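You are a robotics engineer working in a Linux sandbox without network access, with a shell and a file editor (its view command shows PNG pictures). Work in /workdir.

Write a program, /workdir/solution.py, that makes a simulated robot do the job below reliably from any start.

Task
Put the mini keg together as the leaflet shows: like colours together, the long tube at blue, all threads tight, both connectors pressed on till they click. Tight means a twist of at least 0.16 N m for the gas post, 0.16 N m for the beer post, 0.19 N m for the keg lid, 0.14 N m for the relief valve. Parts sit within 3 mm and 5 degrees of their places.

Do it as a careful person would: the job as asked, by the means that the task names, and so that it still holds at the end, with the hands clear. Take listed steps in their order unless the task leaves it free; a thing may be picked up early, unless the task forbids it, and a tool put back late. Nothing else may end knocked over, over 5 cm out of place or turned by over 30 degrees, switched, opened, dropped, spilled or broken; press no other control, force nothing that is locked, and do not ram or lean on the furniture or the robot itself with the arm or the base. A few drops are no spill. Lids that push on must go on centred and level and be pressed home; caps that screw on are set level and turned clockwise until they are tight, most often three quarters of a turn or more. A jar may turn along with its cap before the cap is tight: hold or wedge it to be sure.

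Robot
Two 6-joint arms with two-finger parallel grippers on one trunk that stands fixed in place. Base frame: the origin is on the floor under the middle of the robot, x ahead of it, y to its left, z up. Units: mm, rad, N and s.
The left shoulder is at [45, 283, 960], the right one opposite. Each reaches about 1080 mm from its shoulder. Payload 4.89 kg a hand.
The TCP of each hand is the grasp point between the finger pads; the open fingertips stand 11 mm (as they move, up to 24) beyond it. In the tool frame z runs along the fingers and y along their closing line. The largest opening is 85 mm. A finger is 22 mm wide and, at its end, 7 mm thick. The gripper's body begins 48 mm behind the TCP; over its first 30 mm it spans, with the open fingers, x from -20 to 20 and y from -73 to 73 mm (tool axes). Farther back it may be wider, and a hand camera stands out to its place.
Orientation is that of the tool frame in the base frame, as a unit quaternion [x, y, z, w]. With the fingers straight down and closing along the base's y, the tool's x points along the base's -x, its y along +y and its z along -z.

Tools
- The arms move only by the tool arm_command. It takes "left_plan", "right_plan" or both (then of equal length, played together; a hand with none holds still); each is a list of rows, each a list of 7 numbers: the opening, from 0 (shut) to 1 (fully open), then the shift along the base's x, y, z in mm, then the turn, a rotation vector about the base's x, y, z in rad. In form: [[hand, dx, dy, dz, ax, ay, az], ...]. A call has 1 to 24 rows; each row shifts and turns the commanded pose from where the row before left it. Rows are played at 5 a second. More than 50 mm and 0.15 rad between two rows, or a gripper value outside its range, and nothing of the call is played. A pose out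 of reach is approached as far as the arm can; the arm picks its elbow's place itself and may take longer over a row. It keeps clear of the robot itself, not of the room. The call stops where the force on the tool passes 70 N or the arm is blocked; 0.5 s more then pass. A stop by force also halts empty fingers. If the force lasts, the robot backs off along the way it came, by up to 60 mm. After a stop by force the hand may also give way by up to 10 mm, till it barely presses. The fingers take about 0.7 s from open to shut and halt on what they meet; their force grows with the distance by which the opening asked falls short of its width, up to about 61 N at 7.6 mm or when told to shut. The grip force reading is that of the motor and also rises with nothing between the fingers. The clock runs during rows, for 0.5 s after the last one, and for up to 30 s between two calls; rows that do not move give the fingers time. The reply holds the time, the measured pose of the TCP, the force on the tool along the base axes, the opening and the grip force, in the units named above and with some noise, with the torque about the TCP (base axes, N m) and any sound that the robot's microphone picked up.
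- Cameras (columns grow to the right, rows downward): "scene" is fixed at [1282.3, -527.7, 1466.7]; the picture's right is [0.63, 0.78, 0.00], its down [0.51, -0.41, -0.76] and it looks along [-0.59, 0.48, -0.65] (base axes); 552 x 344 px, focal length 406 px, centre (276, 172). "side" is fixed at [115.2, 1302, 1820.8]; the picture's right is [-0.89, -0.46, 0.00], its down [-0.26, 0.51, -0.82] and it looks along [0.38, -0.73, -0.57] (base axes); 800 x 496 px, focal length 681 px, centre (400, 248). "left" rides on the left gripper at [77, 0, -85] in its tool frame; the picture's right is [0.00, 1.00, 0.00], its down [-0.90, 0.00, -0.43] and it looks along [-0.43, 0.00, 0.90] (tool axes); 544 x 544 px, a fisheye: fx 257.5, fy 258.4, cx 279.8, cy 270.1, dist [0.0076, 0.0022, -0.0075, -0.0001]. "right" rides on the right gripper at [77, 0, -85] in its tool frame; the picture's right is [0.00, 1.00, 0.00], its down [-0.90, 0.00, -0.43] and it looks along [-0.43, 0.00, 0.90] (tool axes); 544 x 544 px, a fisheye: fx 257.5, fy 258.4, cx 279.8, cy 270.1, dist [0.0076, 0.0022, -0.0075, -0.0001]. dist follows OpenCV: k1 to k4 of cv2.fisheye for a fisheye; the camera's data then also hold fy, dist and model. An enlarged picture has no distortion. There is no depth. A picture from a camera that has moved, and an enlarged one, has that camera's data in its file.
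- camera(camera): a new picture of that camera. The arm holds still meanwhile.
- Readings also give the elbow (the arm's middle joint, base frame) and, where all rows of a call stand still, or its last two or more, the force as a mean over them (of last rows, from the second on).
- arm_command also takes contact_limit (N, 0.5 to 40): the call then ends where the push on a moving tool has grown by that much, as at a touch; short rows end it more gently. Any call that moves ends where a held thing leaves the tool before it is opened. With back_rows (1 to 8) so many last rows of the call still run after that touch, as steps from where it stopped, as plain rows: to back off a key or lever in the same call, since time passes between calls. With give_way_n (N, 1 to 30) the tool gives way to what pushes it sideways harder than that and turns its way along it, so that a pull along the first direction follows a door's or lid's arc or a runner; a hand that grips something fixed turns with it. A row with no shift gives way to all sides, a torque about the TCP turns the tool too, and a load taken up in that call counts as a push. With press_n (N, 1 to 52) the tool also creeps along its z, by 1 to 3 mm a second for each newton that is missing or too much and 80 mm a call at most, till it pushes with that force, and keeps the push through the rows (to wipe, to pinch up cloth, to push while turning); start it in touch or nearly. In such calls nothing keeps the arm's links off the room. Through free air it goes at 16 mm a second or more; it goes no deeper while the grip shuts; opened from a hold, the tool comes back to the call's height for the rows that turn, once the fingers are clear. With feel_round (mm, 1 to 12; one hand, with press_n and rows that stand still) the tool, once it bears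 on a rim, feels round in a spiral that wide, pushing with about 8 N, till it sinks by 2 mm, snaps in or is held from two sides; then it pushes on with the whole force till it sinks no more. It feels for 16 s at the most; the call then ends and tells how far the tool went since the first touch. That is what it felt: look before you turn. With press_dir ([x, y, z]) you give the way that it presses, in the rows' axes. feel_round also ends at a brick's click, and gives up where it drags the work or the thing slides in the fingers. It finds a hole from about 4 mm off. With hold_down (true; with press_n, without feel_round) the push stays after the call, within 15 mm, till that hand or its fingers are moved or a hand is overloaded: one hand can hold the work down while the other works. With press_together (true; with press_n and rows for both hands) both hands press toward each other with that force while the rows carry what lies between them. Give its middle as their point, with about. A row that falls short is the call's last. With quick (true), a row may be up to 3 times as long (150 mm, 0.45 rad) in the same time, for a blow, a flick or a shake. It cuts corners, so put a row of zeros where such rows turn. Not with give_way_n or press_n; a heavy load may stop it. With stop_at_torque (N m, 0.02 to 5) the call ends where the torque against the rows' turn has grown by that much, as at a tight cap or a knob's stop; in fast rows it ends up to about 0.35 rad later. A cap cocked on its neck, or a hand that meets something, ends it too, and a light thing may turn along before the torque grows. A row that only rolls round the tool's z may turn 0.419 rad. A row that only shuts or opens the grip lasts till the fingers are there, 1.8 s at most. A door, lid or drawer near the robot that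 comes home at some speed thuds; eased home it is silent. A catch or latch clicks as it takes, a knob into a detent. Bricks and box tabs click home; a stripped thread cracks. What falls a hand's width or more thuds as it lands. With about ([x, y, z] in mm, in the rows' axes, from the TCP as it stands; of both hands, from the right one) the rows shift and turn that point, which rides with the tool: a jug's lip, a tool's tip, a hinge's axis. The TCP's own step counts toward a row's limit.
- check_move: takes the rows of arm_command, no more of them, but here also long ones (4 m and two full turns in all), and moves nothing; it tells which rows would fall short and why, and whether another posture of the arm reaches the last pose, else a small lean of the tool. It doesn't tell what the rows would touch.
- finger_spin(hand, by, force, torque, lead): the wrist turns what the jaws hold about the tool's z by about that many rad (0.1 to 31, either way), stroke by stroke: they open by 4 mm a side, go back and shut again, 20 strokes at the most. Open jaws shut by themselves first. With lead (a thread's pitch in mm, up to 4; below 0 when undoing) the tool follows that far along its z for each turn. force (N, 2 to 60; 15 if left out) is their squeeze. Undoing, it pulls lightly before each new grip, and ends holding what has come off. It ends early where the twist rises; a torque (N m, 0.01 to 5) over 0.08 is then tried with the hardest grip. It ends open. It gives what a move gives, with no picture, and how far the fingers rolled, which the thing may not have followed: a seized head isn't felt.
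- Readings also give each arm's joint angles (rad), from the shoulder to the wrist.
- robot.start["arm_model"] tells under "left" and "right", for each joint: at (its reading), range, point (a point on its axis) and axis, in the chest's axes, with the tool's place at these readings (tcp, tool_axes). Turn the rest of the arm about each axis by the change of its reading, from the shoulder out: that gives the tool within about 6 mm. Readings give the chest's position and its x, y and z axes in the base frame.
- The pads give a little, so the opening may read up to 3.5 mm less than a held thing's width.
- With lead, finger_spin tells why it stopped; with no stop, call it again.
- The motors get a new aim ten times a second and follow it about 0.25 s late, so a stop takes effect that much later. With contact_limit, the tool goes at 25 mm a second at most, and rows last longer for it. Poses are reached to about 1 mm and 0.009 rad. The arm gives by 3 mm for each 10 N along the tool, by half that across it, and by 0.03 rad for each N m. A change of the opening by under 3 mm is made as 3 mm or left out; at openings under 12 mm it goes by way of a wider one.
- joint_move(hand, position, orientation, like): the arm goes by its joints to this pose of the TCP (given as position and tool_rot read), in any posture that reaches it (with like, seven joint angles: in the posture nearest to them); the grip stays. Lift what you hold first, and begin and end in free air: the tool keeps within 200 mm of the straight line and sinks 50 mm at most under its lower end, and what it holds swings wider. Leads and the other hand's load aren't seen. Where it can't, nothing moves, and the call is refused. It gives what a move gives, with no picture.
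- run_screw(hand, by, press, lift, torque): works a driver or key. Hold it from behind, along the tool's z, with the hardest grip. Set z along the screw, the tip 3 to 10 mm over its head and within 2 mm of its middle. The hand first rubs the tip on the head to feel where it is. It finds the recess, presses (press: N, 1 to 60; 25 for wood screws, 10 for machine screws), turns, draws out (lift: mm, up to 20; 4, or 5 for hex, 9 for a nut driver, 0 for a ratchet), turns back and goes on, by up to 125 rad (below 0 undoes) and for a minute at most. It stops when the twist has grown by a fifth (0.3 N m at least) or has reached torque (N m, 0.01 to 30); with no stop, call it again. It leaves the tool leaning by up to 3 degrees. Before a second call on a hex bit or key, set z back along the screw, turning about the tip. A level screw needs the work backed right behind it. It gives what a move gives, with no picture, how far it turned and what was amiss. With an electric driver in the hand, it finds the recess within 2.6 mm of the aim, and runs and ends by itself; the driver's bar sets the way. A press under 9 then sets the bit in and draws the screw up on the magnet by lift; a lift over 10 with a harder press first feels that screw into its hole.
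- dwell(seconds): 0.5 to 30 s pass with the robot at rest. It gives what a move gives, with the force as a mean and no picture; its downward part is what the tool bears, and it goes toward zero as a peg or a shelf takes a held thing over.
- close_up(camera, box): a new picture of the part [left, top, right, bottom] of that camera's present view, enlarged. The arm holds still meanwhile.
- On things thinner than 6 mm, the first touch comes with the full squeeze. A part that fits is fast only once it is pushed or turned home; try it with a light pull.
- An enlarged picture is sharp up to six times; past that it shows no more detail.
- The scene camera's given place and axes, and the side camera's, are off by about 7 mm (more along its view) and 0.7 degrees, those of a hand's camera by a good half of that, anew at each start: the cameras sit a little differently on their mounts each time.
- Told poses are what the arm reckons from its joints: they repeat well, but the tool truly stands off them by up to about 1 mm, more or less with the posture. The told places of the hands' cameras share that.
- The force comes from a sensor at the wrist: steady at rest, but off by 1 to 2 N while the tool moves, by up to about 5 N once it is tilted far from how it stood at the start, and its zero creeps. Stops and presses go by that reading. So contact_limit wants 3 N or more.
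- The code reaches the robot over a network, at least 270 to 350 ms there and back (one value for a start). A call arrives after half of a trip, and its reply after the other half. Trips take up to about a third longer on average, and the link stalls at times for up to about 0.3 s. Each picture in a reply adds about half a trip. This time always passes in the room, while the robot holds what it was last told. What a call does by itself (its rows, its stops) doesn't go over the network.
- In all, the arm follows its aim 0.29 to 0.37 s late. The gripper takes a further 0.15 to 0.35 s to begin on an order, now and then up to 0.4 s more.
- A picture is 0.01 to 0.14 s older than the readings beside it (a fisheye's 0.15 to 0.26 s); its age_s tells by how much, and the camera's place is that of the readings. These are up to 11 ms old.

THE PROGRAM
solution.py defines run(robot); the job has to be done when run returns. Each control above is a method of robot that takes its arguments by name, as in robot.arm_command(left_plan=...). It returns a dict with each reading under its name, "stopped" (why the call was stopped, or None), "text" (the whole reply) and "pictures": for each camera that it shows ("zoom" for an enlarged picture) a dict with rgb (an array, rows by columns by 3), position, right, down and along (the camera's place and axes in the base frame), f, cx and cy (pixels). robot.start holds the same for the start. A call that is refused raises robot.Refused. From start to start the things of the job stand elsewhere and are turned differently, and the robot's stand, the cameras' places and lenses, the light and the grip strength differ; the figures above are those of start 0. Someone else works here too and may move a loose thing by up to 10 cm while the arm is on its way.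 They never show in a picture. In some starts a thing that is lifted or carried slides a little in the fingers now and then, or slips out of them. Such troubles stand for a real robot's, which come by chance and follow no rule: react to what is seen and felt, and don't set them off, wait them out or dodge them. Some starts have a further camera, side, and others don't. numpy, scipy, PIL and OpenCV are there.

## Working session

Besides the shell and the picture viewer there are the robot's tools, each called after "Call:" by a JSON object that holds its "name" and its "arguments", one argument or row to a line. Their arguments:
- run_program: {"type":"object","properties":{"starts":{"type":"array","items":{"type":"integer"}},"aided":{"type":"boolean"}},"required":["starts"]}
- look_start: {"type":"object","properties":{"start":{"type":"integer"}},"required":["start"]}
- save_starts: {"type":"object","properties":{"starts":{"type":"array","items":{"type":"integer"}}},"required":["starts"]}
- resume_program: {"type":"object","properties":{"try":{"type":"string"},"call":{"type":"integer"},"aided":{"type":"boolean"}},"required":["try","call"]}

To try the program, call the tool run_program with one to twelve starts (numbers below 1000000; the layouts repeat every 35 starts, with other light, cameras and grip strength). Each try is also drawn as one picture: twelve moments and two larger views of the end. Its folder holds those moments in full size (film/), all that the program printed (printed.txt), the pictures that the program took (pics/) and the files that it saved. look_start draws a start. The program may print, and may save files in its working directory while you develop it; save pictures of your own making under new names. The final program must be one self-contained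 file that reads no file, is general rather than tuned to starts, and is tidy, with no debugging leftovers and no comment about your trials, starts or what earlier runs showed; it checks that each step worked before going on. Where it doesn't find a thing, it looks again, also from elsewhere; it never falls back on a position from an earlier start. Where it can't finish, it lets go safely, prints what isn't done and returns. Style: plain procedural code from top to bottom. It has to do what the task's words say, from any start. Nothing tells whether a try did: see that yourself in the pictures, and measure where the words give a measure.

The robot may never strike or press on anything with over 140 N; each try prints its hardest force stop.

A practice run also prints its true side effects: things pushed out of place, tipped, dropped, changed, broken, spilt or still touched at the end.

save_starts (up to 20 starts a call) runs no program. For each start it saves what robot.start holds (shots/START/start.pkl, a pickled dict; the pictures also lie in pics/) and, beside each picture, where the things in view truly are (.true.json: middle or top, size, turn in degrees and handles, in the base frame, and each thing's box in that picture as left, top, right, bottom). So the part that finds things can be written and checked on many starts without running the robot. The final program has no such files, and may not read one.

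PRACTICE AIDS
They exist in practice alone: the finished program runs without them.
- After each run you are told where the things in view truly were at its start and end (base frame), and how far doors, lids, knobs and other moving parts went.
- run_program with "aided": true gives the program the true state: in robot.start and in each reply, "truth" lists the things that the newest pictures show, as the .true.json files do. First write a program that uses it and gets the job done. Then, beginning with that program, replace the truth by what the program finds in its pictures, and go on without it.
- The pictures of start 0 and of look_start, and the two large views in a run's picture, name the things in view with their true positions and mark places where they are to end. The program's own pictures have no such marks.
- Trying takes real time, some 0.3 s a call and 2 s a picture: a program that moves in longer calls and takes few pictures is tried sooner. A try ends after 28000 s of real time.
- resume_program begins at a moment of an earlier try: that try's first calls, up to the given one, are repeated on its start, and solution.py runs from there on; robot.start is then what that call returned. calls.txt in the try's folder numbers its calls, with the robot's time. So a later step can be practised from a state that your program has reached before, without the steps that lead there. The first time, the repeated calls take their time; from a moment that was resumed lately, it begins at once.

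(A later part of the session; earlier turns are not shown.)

```bash
cd /workdir && cat src/7_seat.py src/8_fasten.py src/9_run.py exp/common.py exp/e1.py
```

```text
# ---------------------------------------------------------------- setting the parts on their seats

def sight_keg(hand, spot, shape):
    """Measures where the keg stands, by the hand that is over a spot of it; tells whether it is seen."""
    keg = cell["things"]["keg"]
    views = [snapshot(hand, point(keg["pose"], spot), 40), snapshot(hand, heart("keg", keg["pose"]), 80)]
    spread = np.array([3, 3, 0.15, 1e-4, 1e-4, 0.03])
    pose, match = fit(views, shape_edges(shape, 1.2), keg["pose"], spot, spread, (4, 2, 1, 0.6))
    print("  keg", round(match, 2), point(pose, spot) - point(keg["pose"], spot))  # DEBUG
    [keep("seat", view, shape, pose) for view in views]  # DEBUG
    if match > 0.15:
        keg["pose"] = pose
    return match > 0.15


def held_height(hand, name):
    return (tool_pose(hand) @ cell["things"][name]["grip"])[2, 3] - seat_pose(name, 0)[2, 3]


def tool_over_seat(name, tool, height):
    """The tool pose, near a given one, that holds a part upright at a height over its port."""
    grip = cell["things"][name]["grip"]
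    pose = tool @ grip
    upright = frame(turn=unit(np.cross(pose[:3, 2], UP)) * lean(pose)) @ pose
    upright[:3, 3] = seat_pose(name, height)[:3, 3]
    return upright @ inverse(grip)


def lower_in(hand, name):
    """Lowers a part as far as seat and fingers allow, trying round about if it catches; tells whether it is in."""
    thing, part = cell["things"][name], PARTS[name]
    heights = np.arange(part.safe, part.loose - 3.1, -0.5)
    tools = shifted(tool_pose(hand), np.outer(heights - held_height(hand, name), UP))
    free = ball_clearance(hand, tools, hand_balls(thing["width"]), obstacles(hand), False) > 2.2
    lowest = heights[max(np.argmin(np.append(free, False)) - 1, 0)]
    entered = max(lowest, part.mouth - 8) if thing["kind"] == "tube" else lowest
    height = part.mouth + 3
    for offset in np.concatenate([np.zeros((1, 3)), revolve(circle(6), 1.4, 0)]):
        steer(hand, thing["grip"][:3, 3], seat_pose(name, height)[:3, 3] + offset)
        stopped = nudge(hand, (entered - held_height(hand, name)) * UP, speed=1.2, contact_limit=4)
        if not stopped and entered > lowest:
            axis = (tool_pose(hand) @ thing["grip"])[:3, 2]
            nudge(hand, (lowest - held_height(hand, name)) * axis, speed=3, contact_limit=8)
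        if thing["kind"] not in ("tube", "poppet") and held_height(hand, name) > part.safe + 1.5:
            play(hand, np.zeros((2, 6)), press_n=5, press_dir=[0, 0, -1], feel_round=2.5)
        height = held_height(hand, name)
        print("  lowered", name, bool(stopped), round(lowest, 1), (tool_pose(hand) @ thing["grip"])[:3, 3] - seat_pose(name, 0)[:3, 3], round(lean(tool_pose(hand) @ thing["grip"]) / DEG, 1))  # DEBUG
        if not holds(hand, thing["width"]):
            return False
        if height < part.safe + 1.5:
            return True
        nudge(hand, 3 * UP)
        height += 3
    return False


def set_on_seat(hand, name):
    """Carries a held part over its seat, lines it up and lowers it in; tells whether it went in.

    The grip is measured beside the seat, where the seat's edges cannot be taken for the part's.
    """
    thing, part = cell["things"][name], PARTS[name]
    price, tool = setting(hand, name, held_grip(name), obstacles(hand))
    print("  setting", round(price, 1), grip_tilt(thing["grip"]) / DEG)  # DEBUG
    above = tool_over_seat(name, tool, part.mouth + 25)
    beside = shifted(above, np.copysign(22, dot(tool[:3, 1], tool_pose(hand)[:3, 3] - tool[:3, 3])) * tool[:3, 1])
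    if price == np.inf or not travel(hand, beside, rest=2) or not holds(hand, thing["width"]) or not measure_grip(hand, name):
        return False
    move(hand, tool_over_seat(name, tool, part.mouth + 25), speed=10)
    nudge(hand, -18 * UP, speed=5, rest=2, contact_limit=5)
    seen = sight_keg(hand, part.port + min(part.mouth, 28) * UP, cell["things"]["keg"]["shape"])
    if seen and lower_in(hand, name):
        return True
    nudge(hand, (part.mouth + 25 - held_height(hand, name)) * UP, speed=5)
    if not seen:
        find_keg_again()
    return False


def find_keg_again():
    keg = cell["things"]["keg"]
    if not find_again("keg", keg["pose"]):
        raise GivingUp("the keg cannot be found")


def keg_with(name, pose):
    """The keg's shape with a part on it."""
    keg = cell["things"]["keg"]
    return keg["shape"] + [dict(body, pose=inverse(keg["pose"]) @ pose @ body["pose"]) for body in PARTS[name].shape]


def see_on_seat(name, trials):
    """Measures a part on the keg from two sides; gives its pose, or None. All poses are in the keg's frame."""
    thing, keg = cell["things"][name], cell["things"]["keg"]
    for _ in range(3):
        thing["pose"] = keg["pose"] @ trials[-1]
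        target = seat_pose(name, max(PARTS[name].loose + thing["shape"][0]["z"].max() - 25, 12))[:3, 3]
        views = look_with_any_hand(target, 200, 55, slant=40 * DEG)
        views += look_with_any_hand(target, 200, 55, views, slant=30 * DEG)
        bare = [dict(view, free=view["free"].copy()) for view in views]
        for view in bare:
            cloud = carry(trials[0], thing["cloud"])
            blot(view["free"], view, carry(keg["pose"], cloud[cloud[:, 2] > PLATE]), 2, 0)
        spread = np.array([3, 3, 1, 1e-4, 1e-4, 0.03])
        keg_pose, keg_match = fit(bare, shape_edges(keg["shape"], 1.2), keg["pose"], PARTS[name].port, spread, (6, 3, 1.2, 0.6))
        if keg_match > 0.2:
            break
        print("  KEG LOST", round(keg_match, 2))  # DEBUG
        find_keg_again()

    def edges(_, eye):
        columns = outline(thing["shape"], eye, 0.8)
        seen = ~hidden(keg["shape"], carry(trials[0], columns[0]), point(trials[0], eye))
        return [column[seen] for column in columns]

    spread = np.array([1, 1, 4, 0.08, 0.08, 0.2])
    fits = [fit(views, edges, keg_pose @ trial, heart(name, np.eye(4)), spread, (3, 1.5, 0.7)) for trial in trials]
    pose, match = max(fits, key=lambda found: found[1])
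    on_keg = inverse(keg_pose) @ pose
    print("  on seat", name, round(keg_match, 2), keg_pose[:3, 3] - keg["pose"][:3, 3], round(match, 2), on_keg[:3, 3] - PARTS[name].port, round(lean(pose) / DEG, 1), (turn_between(np.eye(4), on_keg)[2] / DEG).round(1))  # DEBUG
    [keep("on " + name, view, thing["shape"], pose) for view in views]  # DEBUG
    tell(cell["robot"], name)  # DEBUG
    keg["pose"] = shifted(keg_pose, (keg["pose"][2, 3] - keg_pose[2, 3]) * UP)
    thing["pose"] = keg["pose"] @ on_keg
    return on_keg if match > 0.16 else None


# ---------------------------------------------------------------- fastening

# A threaded part's width, the height of the fingertips on it, its lead, and the twist in N m that counts as tight.
THREADS = {"post": (27.4, 3.5, 1.5, 0.16), "lid": (57.8, 5, 2.0, 0.19), "valve": (25.2, 12, 1.25, 0.14)}


def reach_from_above(name, opening, tips, yaws, turn=0.0):
    """Brings a hand straight down round a part on its seat, till the fingertips are so far over the part's lower end.

    Of the yaws, it takes the one that leaves the wrist most room for a turn. Gives the hand, or None.
    """
    thing, part = cell["things"][name], PARTS[name]
    height = thing["pose"][2, 3] - seat_pose(name, 0)[2, 3]
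    top = thing["shape"][0]["z"].max()
    tools = seat_pose(name, height + top + 10 + fingertip(opening)) @ about(2, yaws) @ DOWNWARD
    middle = frame(tools[0, :3, 3]) @ DOWNWARD
    hand = min(HANDS, key=lambda side: strain(side, middle) + 1e-4 * length(middle[:3, 3] - tool_pose(side)[:3, 3]))
    rolls = abs(posture(hand, np.stack([tools, tools @ about(2, -turn)]))[0][..., 3])
    cell["opening"][hand] = opening
    if not travel(hand, tools[np.argmin(np.maximum(rolls[0] + 0.2, rolls[1]))], rest=2):
        return None
    if not sight_keg(hand, part.port + (height + top / 2) * UP, keg_with(name, thing["pose"])):
        return None
    steer(hand, fingertip(opening) * UP, seat_pose(name, height + top + 6)[:3, 3])
    sinking = fingertip(max(opening - 14, 0)) - fingertip(opening)
    if nudge(hand, (tips + sinking - top - 6) * UP, speed=4, contact_limit=6):
        back_off(hand)
        return None
    return hand


def push_home(name):
    """Pushes a tube that sticks in its port down with the shut fingers."""
    hand = reach_from_above(name, 0, cell["things"][name]["shape"][0]["z"].max() + 3, circle(12))
    if hand:
        nudge(hand, -40 * UP, speed=2, contact_limit=5)
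        play(hand, np.zeros((10, 6)), press_n=25)
        back_off(hand)


def twist(hand):
    """The torque, in N m, with which something resists a clockwise turn of the tool."""
    return cell["reading"][hand + "_wrist_torque"][2]


def screw_down(name, loose):
    """Tightens a part, after running it down its thread if it is loose; tells whether the twist was reached.

    While it tightens, the hand also presses the keg onto the table, so that it cannot turn along.
    """
    width, tips, lead, tight = THREADS[cell["things"][name]["kind"]]
    hand = reach_from_above(name, width + 14, tips, circle(12))
    if hand is None:
        return False
    if loose:
        cell["reading"] = cell["robot"].finger_spin(hand=hand, by=25, lead=lead)
        cell["aim"][hand] = tool_pose(hand)
        tell(cell["robot"], name)  # DEBUG
    tool = tool_pose(hand)
    move(hand, tool @ about(2, -1 - posture(hand, tool)[0][3]), rest=2)
    idle, degrees, rising = twist(hand), 1, False
    set_jaws(hand, width - 12)
    play(hand, np.zeros((8, 6)), press_n=10, hold_down=True)
    for count in range(36):
        steps = [np.append(np.zeros(3), -DEG * UP)] * degrees + [np.zeros(6)]
        stopped = play(hand, steps, **({"stop_at_torque": 1.5 * tight} if degrees > 1 else {}))
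        reached = twist(hand) - idle
        if reached > 1.6 * tight or posture(hand, tool_pose(hand))[0][3] > 2.7:
            break
        if stopped:
            play(hand, np.zeros((8, 6)), press_n=10, hold_down=True)
        rising = rising or stopped or reached > tight
        degrees = 1 if rising or count < 2 else 8
    print("  twist", name, round(reached, 2), count)  # DEBUG
    cell["aim"][hand] = tool_pose(hand)
    back_off(hand)
    return reached > 1.3 * tight


def press_on(name, yaw):
    """Turns a connector's barb to where the leaflet shows it and presses it on; tells whether it clicked."""
    hand = reach_from_above(name, 39, 15.5, yaw + np.array([-0.5, 0.5]) * np.pi, -yaw)
    if hand is None:
        return False
    set_jaws(hand, 13)
    tool = tool_pose(hand)
    turned = frame(tool[:3, 3], -yaw * UP) @ frame(-tool[:3, 3]) @ tool
    move(hand, turned, rest=1)
    cell["things"][name]["pose"] = tool_pose(hand) @ inverse(tool) @ cell["things"][name]["pose"]
    clicked = False
    for force in (15, 30, 42, 52):
        if clicked or length(turn_between(tool_pose(hand), turned)) > 2.5 * DEG:
            break
        play(hand, np.zeros((12, 6)), press_n=force)
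        clicked = "click" in str(cell["reading"].get("heard"))
        print("  pressed", force, clicked)  # DEBUG
    back_off(hand)
    return clicked


# ---------------------------------------------------------------- the job

def locate(name):
    """Makes sure of where a loose part lies."""
    thing = cell["things"][name]
    if thing["pose"] is not None:
        found = find_again(name, thing["pose"])
    else:
        found = find_near(name, thing.get("lost at", work_frame()[:3, 3]))
    if not found:
        raise GivingUp(f"the {name} cannot be found")


def pick_up(name):
    """Takes a part whose pose is known; tells whether it is then held in a way that suits its seat."""
    plan = plan_pick(name)
    if plan is None:
        raise GivingUp(f"the {name} lies where no hand can grip it")
    hand, tool, grip, suits = plan
    print("  plan", hand, round(grip["tilt"] / DEG), grip["width"], round(grip["price"], 1), suits)  # DEBUG
    if take(hand, name, tool, grip):
        return suits
    print("  TAKE FAILED")  # DEBUG
    cell["things"][name]["failed"].append((hand, grip["tilt"]))
    return False


def deliver(name, located):
    """Brings a part from where it lies onto its seat and lets go of it there."""
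    thing = cell["things"][name]
    for attempt in range(9):
        print(name, cell["robot"].n, cell["reading"]["time_s"])  # DEBUG
        if attempt or not located:
            locate(name)
        tries = 2 * pick_up(name)
        if not cell["held"]:
            continue
        hand = cell["holder"]
        for _ in range(tries):
            if holds(hand, thing["width"]) and set_on_seat(hand, name):
                let_go(hand)
                return
            print("  SET FAILED")  # DEBUG
        if holds(hand, thing["width"]):
            put_down(hand, name)
        if cell["held"]:
            print("  DROPPED")  # DEBUG
            thing["lost at"] = np.append(heart(name, tool_pose(hand) @ thing["grip"])[:2], TABLE)
            cell["held"] = None
    raise GivingUp(f"the {name} could not be set on its seat")


def check_seat(name, heights):
    """Looks for a part on its seat at some heights; gives its height, its offset, its lean and its yaw, or None."""
    keg = cell["things"]["keg"]
    yaw = turn_between(keg["pose"], cell["things"][name]["pose"])[2]
    trials = frame(PARTS[name].port + np.outer(heights, UP), yaw * UP)
    pose = see_on_seat(name, trials)
    if pose is None:
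        return None
    return pose[2, 3] - PLATE, length((heart(name, pose) - PARTS[name].port)[:2]), lean(pose), turn_between(np.eye(4), pose)[2]


def set_part(name):
    """Gets a part to rest squarely on its seat; gives its height and its yaw."""
    part, seen = PARTS[name], None
    for _ in range(4):
        draw_keg_near()
        deliver(name, located=seen is not None)
        released = cell["things"][name]["pose"][2, 3] - seat_pose(name, 0)[2, 3]
        seen = check_seat(name, np.arange(part.loose, max(released, part.loose + 3) + 1, 3))
        if seen and seen[0] < part.safe + 1.5 and seen[1] < 3.5 and seen[2] < 9 * DEG:
            return seen[0], seen[3]
        print("  NOT SEATED")  # DEBUG
        if not seen:
            cell["things"][name].update({"pose": None, "lost at": seat_pose(name, -PLATE)[:3, 3]})
    raise GivingUp(f"the {name} does not stay on its seat")


def fasten(name, height, yaw):
    """Screws, presses or pushes a part home, and sees that it is there."""
    thing, part = cell["things"][name], PARTS[name]
    fast, tilt = thing["kind"] in ("tube", "poppet"), 0
    for attempt in range(6):
        if fast and height < part.home + 1.8 and tilt < 4 * DEG and (thing["kind"] != "connector" or abs(yaw) < 3.5 * DEG):
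            return
        if attempt == 5:
            raise GivingUp(f"the {name} could not be brought home")
        if thing["kind"] in THREADS:
            fast = screw_down(name, loose=height > part.home + 1.8)
        elif thing["kind"] == "connector":
            fast = press_on(name, yaw) or fast
        else:
            push_home(name)
        seen = check_seat(name, np.arange(part.home, max(height, part.home + 3) + 1, 3))
        if not seen:
            raise GivingUp(f"the {name} is no longer seen on its seat")
        height, _, tilt, yaw = seen


def assemble(remaining):
    """Fits the parts in the leaflet's order, striking each off the list once it is home."""
    for hand in HANDS:
        park(hand)
        if not calibrate(hand):
            nudge(hand, np.array([60.0, 0, 0]))
            calibrate(hand)
    if not find_everything():
        raise GivingUp("the keg and the boards cannot be found")
    save_cell(cell["robot"])  # DEBUG
    while remaining:
        name, things = remaining[0], cell["things"]
        fasten(name, *set_part(name))
        things["keg"] = describe("keg", keg_with(name, seat_pose(name, PARTS[name].home)), things["keg"]["pose"])
        things[name]["pose"] = None
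        remaining.pop(0)
        print("DONE", name)  # DEBUG
        save_cell(cell["robot"])  # DEBUG
    for _ in range(3):
        if length(cell["drawn"]) > 30:
            slide_keg(-cell["drawn"])


def clear_hands():
    """Puts down what is still held and takes both hands away."""
    if cell["held"]:
        try:
            put_down(cell["holder"], cell["held"])
        except GivingUp:
            nudge(cell["holder"], -400 * UP, speed=5, contact_limit=4)
            let_go(cell["holder"])
    cell["held"] = None
    for hand in HANDS:
        park(hand)


def run(robot):
    set_up(robot)
    remaining = list(PARTS)
    remaining = choose(remaining)  # DEBUG
    try:
        assemble(remaining)
        print("The keg is put together.")
    except (GivingUp, robot.Refused) as trouble:
        print(f"Stopped: {trouble}. Not done: {', '.join(remaining) or 'sliding the keg back'}.")
    clear_hands()


# ---- development only
import sys, pickle, time, traceback
np.set_printoptions(precision=2,suppress=True,linewidth=200)
TRUTH={}
NAMES={'mini keg':'keg','short dip tube':'short tube','long dip tube':'long tube','keg lid':'lid','relief valve':'valve'}
def note_truth(r):
    for t in r.get('truth') or []:
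        if isinstance(t,str): continue
        n=NAMES.get(t['name'],t['name'])
        if n=='poppet':
            ks=[k for k in TRUTH if k.startswith('poppet')]
            near=[k for k in ks if length(np.subtract(TRUTH[k]['centre'],t['centre']))<120]
            n=near[0] if near else 'poppet%d'%len(ks)
        TRUTH[n]=t
class Spy:
    def __init__(s,r): s.r=r; s.start=r.start; s.Refused=r.Refused; s.n=0; s.last=r.start; s.take(r.start)
    def take(s,x):
        t=x.get('truth')
        if isinstance(t,dict): t=t.get('things')
        note_truth({'truth':t})
    def note(s,k,a,x):
        h=a.get('hand') or ('left' if 'left_plan' in a else 'right'); rows=a.get(h+'_plan')
        t='%d %s %s %s'%(s.n,x.get('time_s',''),k[:5],{p:q for p,q in a.items() if not p.endswith('_plan')} or '')
        if rows: t+=' %s x%d o%.1f %s %s'%(h[0],len(rows),rows[-1][0]*85,np.sum(rows,axis=0)[1:4].round(1),np.sum(rows,axis=0)[4:].round(2))
        if h+'_position' in x: t+=' -> p%s f%s t%s w%s j%.2f %s'%(x[h+'_position'],x.get(h+'_mean force') or x[h+'_wrist_force'],x[h+'_wrist_torque'],x[h+'_gripper_width'],x[h+'_joint angles'][-1],' | '.join(l for l in x['text'].split('\n') if not l.startswith(('left_','right_','chest','time','truth')) and 'joints allow' not in l)[:200])
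        open('calls.log','a').write(' '.join(t.replace(',','').replace("'",'').split())+'\n')
    def __getattr__(s,k):
        def f(**a):
            x=getattr(s.r,k)(**a); s.n+=1; s.last=x; s.take(x)
            try: s.note(k,a,x)
            except Exception as e: print('note',e,list(x))
            return x
        return f
def slim(v,**k):
    return None if v is None else dict({a:b for a,b in v.items() if a not in('maps',)},**k)
main=run
def choose(r): return r
def run(robot):
    sys.stdout=open('log.txt','w',buffering=1)
    try: main(Spy(robot))
    except Exception: traceback.print_exc(file=sys.stdout)
KEPT=[]
def keep(tag,view,shape,pose):
    KEPT.append(dict(slim(view),tag=tag,shape=shape,fit=pose)); pickle.dump(KEPT[-1],open('keep%03d.pkl'%len(KEPT),'wb'))
def tell(robot,n):
    if not TRUTH: return
    r=robot.camera(camera='scene'); k=TRUTH['keg']; K=frame([*k['centre'][:2],740],[0,0,k['yaw']*DEG])
    for m,t in TRUTH.items():
        if m==n or ('poppet' in n and 'poppet' in m and t['centre'][2]>800 and length(point(inverse(K),t['centre'])-PARTS[n].port)<60): print('  TRUE',m,point(inverse(K),t['centre']),t['tilt'],t['yaw']-k['yaw'],np.subtract(t['foot_top_z'],880),'keg',k['centre'],k['yaw'],'call',robot.n)
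def save_cell(robot):
    pickle.dump({k:v for k,v in cell.items() if k not in('robot','reading')},open('cell%04d.pkl'%robot.n,'wb'))
def resume(robot,path=None):
    robot.start=dict(robot.start,pictures={h:robot.camera(camera=h)['pictures'][h] for h in HANDS})
    if 'left_position' not in robot.start: robot.start=dict(robot.dwell(seconds=.5),pictures=robot.start['pictures'])
    set_up(robot)
    if path:
        try: cell.update(pickle.load(open('/workdir/runs/'+path,'rb'))); print('loaded')
        except Exception as e: print('no load',e)
def choose(r):
    k=tuple(int(x) for x in TRUTH['keg']['centre'][:2]); print(k)
    return {(779,29):['lid','valve'],(812,-16):['gas post','gas connector'],(803,40):['beer post','beer connector'],(852,-36):['lid','valve']}.get(k,r)
```

Call:
{"name": "run_program", "arguments": {
  "starts": [0,6,8,11],
  "aided": true
}}

```text
start 0: the program ran to its end; ended at 684 s after 260 calls; force stops 0; side effects: none; picture: runs/022_start0/film.png
truly, at the start (base frame, mm): mini keg middle [779.0, 29.0, 817.0], turned 40.0 degrees; short dip tube middle [917.0, 303.0, 770.0], turned 114.0 degrees; poppet middle [632.0, 366.0, 745.0], turned -21.0 degrees; long dip tube middle [867.0, -308.0, 819.0], turned -91.0 degrees; poppet middle [821.0, -223.0, 754.0], turned 96.0 degrees; gas post middle [945.0, 352.0, 753.0], turned -22.0 degrees; gas connector middle [667.0, 299.0, 759.0], turned -128.0 degrees; beer post middle [650.0, -161.0, 753.0], turned 114.0 degrees; beer connector middle [666.0, -358.0, 756.0], turned -118.0 degrees; keg lid middle [779.0, 240.0, 764.0], turned -52.0 degrees; relief valve middle [957.0, -271.0, 753.0], turned -53.0 degrees; gas fitting board middle [793.0, 295.0, 753.0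], turned -86.0 degrees; beer fitting board middle [778.0, -266.0, 762.0], turned -91.0 degrees
truly, at the end (base frame, mm): mini keg middle [779.0, 35.0, 817.0], turned 42.0 degrees; short dip tube middle [917.0, 303.0, 770.0], turned 114.0 degrees; poppet middle [632.0, 366.0, 745.0], turned -21.0 degrees; long dip tube middle [867.0, -308.0, 819.0], turned -91.0 degrees; poppet middle [821.0, -223.0, 754.0], turned 96.0 degrees; gas post middle [945.0, 352.0, 753.0], turned -22.0 degrees; gas connector middle [667.0, 299.0, 759.0], turned -128.0 degrees; beer post middle [650.0, -161.0, 753.0], turned 114.0 degrees; beer connector middle [666.0, -358.0, 756.0], turned -118.0 degrees; keg lid middle [760.0, 56.0, 896.0], turned -62.0 degrees; relief valve middle [760.0, 56.0, 914.0], turned 154.0 degrees; kitchen scale tare button middle [365.0, -664.0, 839.0], slid to -0.0 (shut 0.0, open 2.0); kitchen scale middle [420.0, -750.0, 829.0], turned 180.0 degrees; sponge middle [660.0, -690.0, 836.0], turned 0.0 degrees
truly, parts that move: kitchen scale tare button slides from 0 (shut) to 2 (open) mm: -0 at the start, -0 to -0 on the way, -0 at the end; pizza box left side turns from 90 (shut) to 0 (open) degrees: 0 at the start, 0 to 0 on the way, 0 at the end

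start 6: the program ran to its end; ended at 669 s after 271 calls; force stops 0; side effects: none; picture: runs/022_start6/film.png
truly, at the start (base frame, mm): mini keg middle [812.0, -16.0, 817.0], turned -1.0 degrees; short dip tube middle [825.0, 248.0, 761.0], turned 17.0 degrees; poppet middle [638.0, 377.0, 755.0], turned -22.0 degrees; long dip tube middle [869.0, -322.0, 819.0], turned -82.0 degrees; poppet middle [706.0, -177.0, 755.0], turned -30.0 degrees; gas post middle [761.0, 332.0, 763.0], turned -13.0 degrees; gas connector middle [699.0, 332.0, 760.0], turned -89.0 degrees; beer post middle [829.0, -344.0, 763.0], turned 45.0 degrees; beer connector middle [727.0, -350.0, 760.0], turned -164.0 degrees; keg lid middle [840.0, 305.0, 764.0], turned 110.0 degrees; relief valve middle [672.0, -271.0, 762.0], turned 173.0 degrees; gas fitting board middle [816.0, 369.0, 753.0], turned -74.0 degrees; beer fitting board middle [774.0, -295.0, 762.0], turned -82.0 degrees
truly, at the end (base frame, mm): mini keg middle [794.0, -26.0, 817.0], turned 0.0 degrees; short dip tube middle [825.0, 248.0, 761.0], turned 17.0 degrees; poppet middle [638.0, 377.0, 755.0], turned -22.0 degrees; long dip tube middle [869.0, -322.0, 819.0], turned -82.0 degrees; poppet middle [706.0, -177.0, 755.0], turned -30.0 degrees; gas post middle [748.0, -62.0, 904.0], turned 142.0 degrees; gas connector middle [748.0, -52.0, 925.0], turned 1.0 degrees; beer post middle [829.0, -344.0, 763.0], turned 45.0 degrees; beer connector middle [727.0, -350.0, 760.0], turned -164.0 degrees; keg lid middle [840.0, 305.0, 764.0], turned 110.0 degrees; relief valve middle [672.0, -271.0, 762.0], turned 173.0 degrees; kitchen scale tare button middle [365.0, -664.0, 839.0], slid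 to -0.0 (shut 0.0, open 2.0); kitchen scale middle [420.0, -750.0, 829.0], turned 180.0 degrees; sponge middle [660.0, -690.0, 836.0], turned 0.0 degrees
truly, parts that move: kitchen scale tare button slides from 0 (shut) to 2 (open) mm: -0 at the start, -0 to -0 on the way, -0 at the end

start 8: the program ran to its end; ended at 766 s after 323 calls; force stops 0; side effects: none; picture: runs/022_start8/film.png
truly, at the start (base frame, mm): mini keg middle [803.0, 40.0, 817.0], turned 59.0 degrees; short dip tube middle [893.0, 247.0, 770.0], turned -130.0 degrees; poppet middle [734.0, 325.0, 754.0], turned 77.0 degrees; long dip tube middle [909.0, -375.0, 819.0], turned -96.0 degrees; poppet middle [789.0, -244.0, 754.0], turned 84.0 degrees; gas post middle [917.0, 297.0, 762.0], turned -133.0 degrees; gas connector middle [676.0, 370.0, 756.0], turned -162.0 degrees; beer post middle [954.0, -252.0, 756.0], turned 50.0 degrees; beer connector middle [729.0, -252.0, 759.0], turned 56.0 degrees; keg lid middle [830.0, 266.0, 764.0], turned -26.0 degrees; relief valve middle [732.0, -345.0, 762.0], turned -83.0 degrees; gas fitting board middle [821.0, 322.0, 753.0], turned -93.0 degrees
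truly, at the end (base frame, mm): mini keg middle [787.0, 48.0, 817.0], turned 54.0 degrees; short dip tube middle [893.0, 247.0, 770.0], turned -130.0 degrees; poppet middle [734.0, 325.0, 754.0], turned 77.0 degrees; long dip tube middle [909.0, -375.0, 819.0], turned -96.0 degrees; poppet middle [789.0, -244.0, 754.0], turned 84.0 degrees; gas post middle [917.0, 297.0, 762.0], turned -133.0 degrees; gas connector middle [676.0, 370.0, 756.0], turned -162.0 degrees; beer post middle [844.0, 63.0, 904.0], turned -40.0 degrees; beer connector middle [836.0, 69.0, 925.0], turned 54.0 degrees; keg lid middle [830.0, 266.0, 764.0], turned -26.0 degrees; relief valve middle [732.0, -345.0, 762.0], turned -83.0 degrees; kitchen scale tare button middle [415.0, -714.0, 839.0], slid to -0.0 (shut 0.0, open 2.0)
truly, parts that move: kitchen scale tare button slides from 0 (shut) to 2 (open) mm: -0 at the start, -0 to -0 on the way, -0 at the end

start 11: the program ran to its end; ended at 649 s after 254 calls; force stops 1, the hardest at 70 N; side effects: none; picture: runs/022_start11/film.png
truly, at the start (base frame, mm): mini keg middle [852.0, -36.0, 817.0], turned 149.0 degrees; short dip tube middle [935.0, 319.0, 770.0], turned -73.0 degrees; poppet middle [938.0, 270.0, 754.0], turned 31.0 degrees; long dip tube middle [920.0, -360.0, 819.0], turned -90.0 degrees; poppet middle [753.0, -224.0, 745.0], turned 1.0 degrees; gas post middle [828.0, 295.0, 762.0], turned -160.0 degrees; gas connector middle [722.0, 368.0, 756.0], turned -159.0 degrees; beer post middle [868.0, -201.0, 753.0], turned -126.0 degrees; beer connector middle [735.0, -297.0, 760.0], turned -111.0 degrees; keg lid middle [918.0, 193.0, 762.0], turned -42.0 degrees; relief valve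 middle [736.0, -410.0, 753.0], turned 168.0 degrees; gas fitting board middle [813.0, 284.0, 753.0], turned -90.0 degrees
truly, at the end (base frame, mm): mini keg middle [782.0, 16.0, 817.0], turned 165.0 degrees; short dip tube middle [935.0, 319.0, 770.0], turned -73.0 degrees; poppet middle [938.0, 270.0, 754.0], turned 31.0 degrees; long dip tube middle [920.0, -360.0, 819.0], turned -90.0 degrees; poppet middle [753.0, -224.0, 745.0], turned 1.0 degrees; gas post middle [828.0, 295.0, 762.0], turned -160.0 degrees; gas connector middle [722.0, 368.0, 756.0], turned -159.0 degrees; beer post middle [868.0, -201.0, 753.0], turned -126.0 degrees; beer connector middle [735.0, -297.0, 760.0], turned -111.0 degrees; keg lid middle [775.0, -11.0, 896.0], turned -78.0 degrees; relief valve middle [775.0, -11.0, 914.0], turned -72.0 degrees; kitchen scale tare button middle [415.0, -714.0, 839.0], slid to -0.0 (shut 0.0, open 2.0)
truly, parts that move: kitchen scale tare button slides from 0 (shut) to 2 (open) mm: -0 at the start, -0 to -0 on the way, -0 at the end; pizza box left side turns from 90 (shut) to 0 (open) degrees: 0 at the start, 0 to 0 on the way, 0 at the end
```

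```bash
cd /workdir && cat lg.sh && for s in 0 11; do echo "== $s"; cut -c1-200 runs/022_start$s/log.txt; done
```

```text
#!/bin/bash
# lg.sh run [grep -E pattern]
grep -E "${2:-.}" /workdir/runs/$1/log.txt | sed -E 's/np.float(64|32)//g; s/\(([-0-9.]+)\)/\1/g; s/ +/ /g; s/([0-9]\.[0-9]{2})[0-9]+/\1/g' | cut -c1-${3:-330}
== 0
(779, 29)
  inspect keg [np.float64(0.29), np.float64(0.08), np.float64(0.01)] 0.3 [778.55  27.87 879.54] 1.6
  inspect long tube [np.float64(0.23), np.float64(0.02), np.float64(0.01)] 0.35 [ 866.88 -307.96  859.13] -0.9
  inspect beer connector [np.float64(0.34)] 0.42 [ 673.95 -357.39  757.9 ] -1.3
  inspect beer post [np.float64(0.37), np.float64(0.02)] 0.44 [ 648.99 -161.66  752.1 ] -1.6
  inspect valve [np.float64(0.29)] 0.42 [ 956.4  -271.06  751.25] -1.8
  inspect beer poppet [np.float64(0.25)] 0.38 [ 819.87 -223.3   751.95] -1.8
  inspect gas connector [np.float64(0.22)] 0.23 [674.79 303.77 762.69] -1.2
  inspect gas post [np.float64(0.27)] 0.33 [945.3 349.7 752.8] -1.2
  inspect lid [np.float64(0.19)] 0.24 [779.19 238.72 763.44] -0.8
  inspect short tube [np.float64(0.25), np.float64(0.02), np.float64(0.01)] 0.35 [917.35 302.06 769.64] -0.9
  inspect gas poppet [np.float64(0.24), np.float64(0.01)] 0.35 [632.09 365.03 743.47] -1.3
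  slide keg [-10.  10.   0.] 0.7239948447055806 left
  keg 0.31 [ 0.37 -0.25  0.07]
  inspect keg [np.float64(0.28), np.float64(0.09), np.float64(0.05)] 0.28 [779.55  31.66 879.85] 2.2
  TRUE keg [ 0. -0. 77.] 0 0.0 [-140.   14.] keg [780.0, 32.0, 817.0] 41.0 call 93
  slide keg [-10.   5.   0.] 0.7232253334437077 left
  keg 0.31 [ 0.24 -0.57 -0.01]
  inspect keg [np.float64(0.29), np.float64(0.1), np.float64(0.05)] 0.3 [779.83  32.65 879.9 ] 2.2
  TRUE keg [-0. -0. 77.] 0 0.0 [-140.   14.] keg [780.0, 33.0, 817.0] 42.0 call 107
  slide keg [-10.   5.   0.] 0.7224390832385865 left
  keg 0.3 [ 0.03 -0.32 -0.15]
  inspect keg [np.float64(0.28), np.float64(0.08), np.float64(0.05)] 0.27 [779.7   34.32 879.85] 2.2
  TRUE keg [ 0.  0. 77.] 0 0.0 [-140.   14.] keg [780.0, 35.0, 817.0] 43.0 call 121
lid 121 264.3
  inspect lid [np.float64(0.23)] 0.28 [778.98 239.79 763.95] -0.1
  plan left 0 57.8 0.7 True
  still there lid 0.28 0.75 [ 0.43 -0.39  0.11]
  gripped lid 58.0 [0.2, 0.0, 0.9] [-0.4  -0.28 -0.54]
  in hand lid 0.32 0.32 [-0.32 -0.18  0.48] [0.13 0.26 0.  ]
  setting 0.7 -0.25198303691844115
  in hand lid 0.32 0.32 [-0.11  0.08  0.  ] [ 0.06 -0.14 -0.  ]
  keg 0.32 [ 0.32 -0.4  -0.08]
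  lowered lid True 4.0 [-0.57  0.17  6.74] 0.3
  on seat lid 0.39 [-0.44 -0.04  0.68] 0.29 [-0.26  0.25  6.74] 0.6 -60.1
  TRUE lid [  0.68  27.65 162.  ] 0 -111.0 [ 7. 37.] keg [779.0, 35.0, 817.0] 42.0 call 149
  keg 0.32 [ 0.39  0.12 -0.03]
  TRUE lid [  0.68  27.65 156.  ] 0 -80.0 [ 1. 31.] keg [779.0, 35.0, 817.0] 42.0 call 157
  twist lid 0.32 10
  on seat lid 0.36 [-0.2   0.45 -0.2 ] 0.21 [-0.52  0.25  0.97] 0.9 -60.1
  TRUE lid [  0.68  27.65 156.  ] 0 -104.0 [ 1. 31.] keg [779.0, 35.0, 817.0] 42.0 call 179
DONE lid
valve 179 441.0
  inspect valve [np.float64(0.29)] 0.42 [ 956.77 -270.79  750.68] -2.3
  plan right 150 16 2.0 False
  still there valve 0.43 0.56 [ 0.3  -0.   -1.83]
  gripped valve 14.8 [0.3, -0.7, -1.2] [-0.18 -0.19 -0.26]
  in hand valve 0.39 0.39 [0.46 0.04 1.55] [ 1.15 -0.71 -0.66]
valve 198 497.5
  inspect valve [np.float64(0.39)] 0.45 [ 721.93 -241.96  760.48] -1.2
  plan right 55 25.2 0.6 True
  still there valve 0.65 0.87 [-0.   -0.59 -1.36]
  gripped valve 24.8 [0.3, 0.1, -1.2] [-0.34 -0.18 -0.02]
  in hand valve 0.58 0.58 [1.3  0.11 1.65] [-0.29  1.65 -0.42]
  setting 1.1 53.469754358116646
  in hand valve 0.43 0.43 [ 0.24  0.32 -0.12] [-0.01  0.15 -0.01]
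  keg 0.32 [ 0.04  0.53 -0.06]
  lowered valve True 22.0 [-0.4   0.06 25.57] 0.1
  on seat valve 0.3 [-0.55 -0.08 -0.1 ] 0.55 [ 0.01 -0.24 25.78] 0.2 -129.0
  TRUE valve [ -0.07  28.32 179.  ] 0 107.0 [26. 52.] keg [779.0, 35.0, 817.0] 42.0 call 226
  keg 0.34 [ 0.68 -0.38  0.03]
  TRUE valve [ -0.07  28.32 174.  ] 0 -221.0 [21. 47.] keg [779.0, 35.0, 817.0] 42.0 call 234
  twist valve 0.24 13
  on seat valve 0.3 [ 0.07  0.58 -0.33] 0.54 [-0.43 -0.3  21.14] 0.5 -129.0
  TRUE valve [ -0.07  28.32 174.  ] 0 112.0 [21. 47.] keg [779.0, 35.0, 817.0] 42.0 call 259
DONE valve
The keg is put together.
== 11
(852, -36)
  inspect keg [np.float64(0.3), np.float64(0.08), np.float64(0.08)] 0.34 [851.62 -35.45 879.32] 1.4
  inspect long tube [np.float64(0.23), np.float64(0.02), np.float64(0.01)] 0.34 [ 920.5  -359.59  859.16] -0.8
  inspect beer connector [np.float64(0.3)] 0.34 [ 741.28 -289.1   762.27] -1.7
  inspect beer post [np.float64(0.36)] 0.46 [ 867.99 -200.09  752.05] -1.7
  inspect valve [np.float64(0.46)] 0.52 [ 736.6  -409.74  752.24] -0.8
  inspect beer poppet [np.float64(0.27)] 0.39 [ 753.45 -223.1   743.38] -1.4
  inspect gas connector [np.float64(0.26)] 0.29 [727.5  377.25 758.02] -0.6
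  inspect gas post [np.float64(0.34)] 0.43 [827.83 296.53 760.78] -2.0
  inspect lid [np.float64(0.22)] 0.31 [918.41 194.66 760.61] -1.1
  inspect short tube [np.float64(0.29), np.float64(0.04), np.float64(0.03)] 0.37 [935.57 320.22 769.83] -0.7
  inspect gas poppet [np.float64(0.24), np.float64(0.04), np.float64(0.01)] 0.36 [938.41 271.38 753.2 ] -0.5
  slide keg [-85.  -5.   0.] 0.9466745884153331 right
  keg 0.32 [-0.09  0.11 -0.06]
  inspect keg [np.float64(0.31), np.float64(0.06)] 0.34 [847.78 -21.89 879.33] 1.5
  inspect keg [np.float64(0.34), np.float64(0.1), np.float64(0.09)] 0.35 [847.92 -21.84 879.21] 1.4
  TRUE keg [ 0.  0. 77.] 0 0.0 [-140.   14.] keg [848.0, -22.0, 817.0] 158.0 call 98
  slide keg [-80. -30.   0.] 1.0603502693788818 right
  keg 0.33 [-0.23 -0.1  -0.06]
  inspect keg [np.float64(0.29), np.float64(0.14), np.float64(0.12)] 0.32 [842.82 -11.36 879.65] 1.5
  inspect keg [np.float64(0.33), np.float64(0.13), np.float64(0.1)] 0.35 [842.88 -11.33 879.27] 1.5
  TRUE keg [ 0. -0. 77.] 0 0.0 [-140.   14.] keg [843.0, -12.0, 817.0] 165.0 call 116
  slide keg [-65.  35.   0.] 1.1266642588136822 right
  keg 0.33 [-0.2   0.04 -0.06]
  inspect keg [np.float64(0.35), np.float64(0.09), np.float64(0.07)] 0.36 [780.55  22.08 879.03] 1.3
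  TRUE keg [-0. -0. 77.] 0 0.0 [-140.   14.] keg [781.0, 22.0, 817.0] 165.0 call 130
lid 130 274.3
  inspect lid [np.float64(0.23)] 0.32 [918.36 194.65 761.08] -0.7
  plan left 15 57.8 0.8 True
  still there lid 0.29 0.81 [-0.13  0.14 -0.56]
  gripped lid 58.3 [-0.3, 0.1, 0.9] [ 0.17 -0.35 -0.12]
  in hand lid 0.29 0.29 [ 0.16 -0.27  1.1 ] [0.4  0.41 0.11]
  setting 0.9 14.634536231301357
  in hand lid 0.32 0.32 [ 0.35  0.13 -0.51] [-0.02  0.25 -0.  ]
  keg 0.43 [ 0.56  0.73 -0.05]
  lowered lid True 4.0 [-0.19  0.03  7.5 ] 0.2
  on seat lid 0.43 [-0.37 -0.15  0.28] 0.28 [ 0.11 -0.35  6.79] 0.6 150.1
  TRUE lid [  0.74  28.15 162.  ] 0 -252.0 [ 7. 37.] keg [781.0, 22.0, 817.0] 165.0 call 160
  keg 0.37 [0.52 0.14 0.13]
  TRUE lid [  0.74  28.15 156.  ] 0 -232.0 [ 1. 31.] keg [781.0, 22.0, 817.0] 165.0 call 167
  twist lid 0.31 11
  on seat lid 0.39 [-0.53  0.13  0.34] 0.26 [-0.1  -0.31  1.03] 0.3 150.3
  TRUE lid [  0.74  28.15 156.  ] 0 -243.0 [ 1. 31.] keg [781.0, 22.0, 817.0] 165.0 call 190
DONE lid
valve 190 450.5
  inspect valve [np.float64(0.43)] 0.48 [ 736.3  -409.68  752.6 ] -0.4
  plan right 0 25.2 0.6 True
  still there valve 0.47 0.79 [-0.07  0.24 -0.48]
  gripped valve 24.9 [0.8, -0.4, -0.7] [-0.27 -0.42  0.62]
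  in hand valve 0.48 0.48 [-0.13 -0.05  0.92] [-0.16 -0.35  0.  ]
  setting 0.4 -0.06950944491627076
  in hand valve 0.56 0.56 [-0.47  0.14  0.01] [-0.04 -0.29  0.  ]
  keg 0.32 [-0.5  -0.54 -0.02]
  lowered valve True 22.0 [ 1.98 -5.72 25.67] 0.5
  on seat valve 0.31 [ 1.26 -6.23  0.33] 0.54 [-0.19 -0.3  25.78] 0.6 -49.6
  TRUE valve [ -0.23  27.89 179.  ] 0 -242.0 [26. 52.] keg [782.0, 16.0, 817.0] 165.0 call 223
  keg 0.36 [0.31 0.06 0.01]
  TRUE valve [ -0.23  27.89 174.  ] 0 -212.0 [21. 47.] keg [782.0, 16.0, 817.0] 165.0 call 230
  twist valve 0.23 11
  on seat valve 0.34 [-0.03 -0.05  0.09] 0.55 [-0.05 -0.34 21.21] 0.5 -49.6
  TRUE valve [ -0.23  27.89 174.  ] 0 -237.0 [21. 47.] keg [782.0, 16.0, 817.0] 165.0 call 253
DONE valve
  slide keg [208.4  -0.3  -0. ] inf None
  slide keg [208.4  -0.3  -0. ] inf None
  slide keg [208.4  -0.3  -0. ] inf None
The keg is put together.
```

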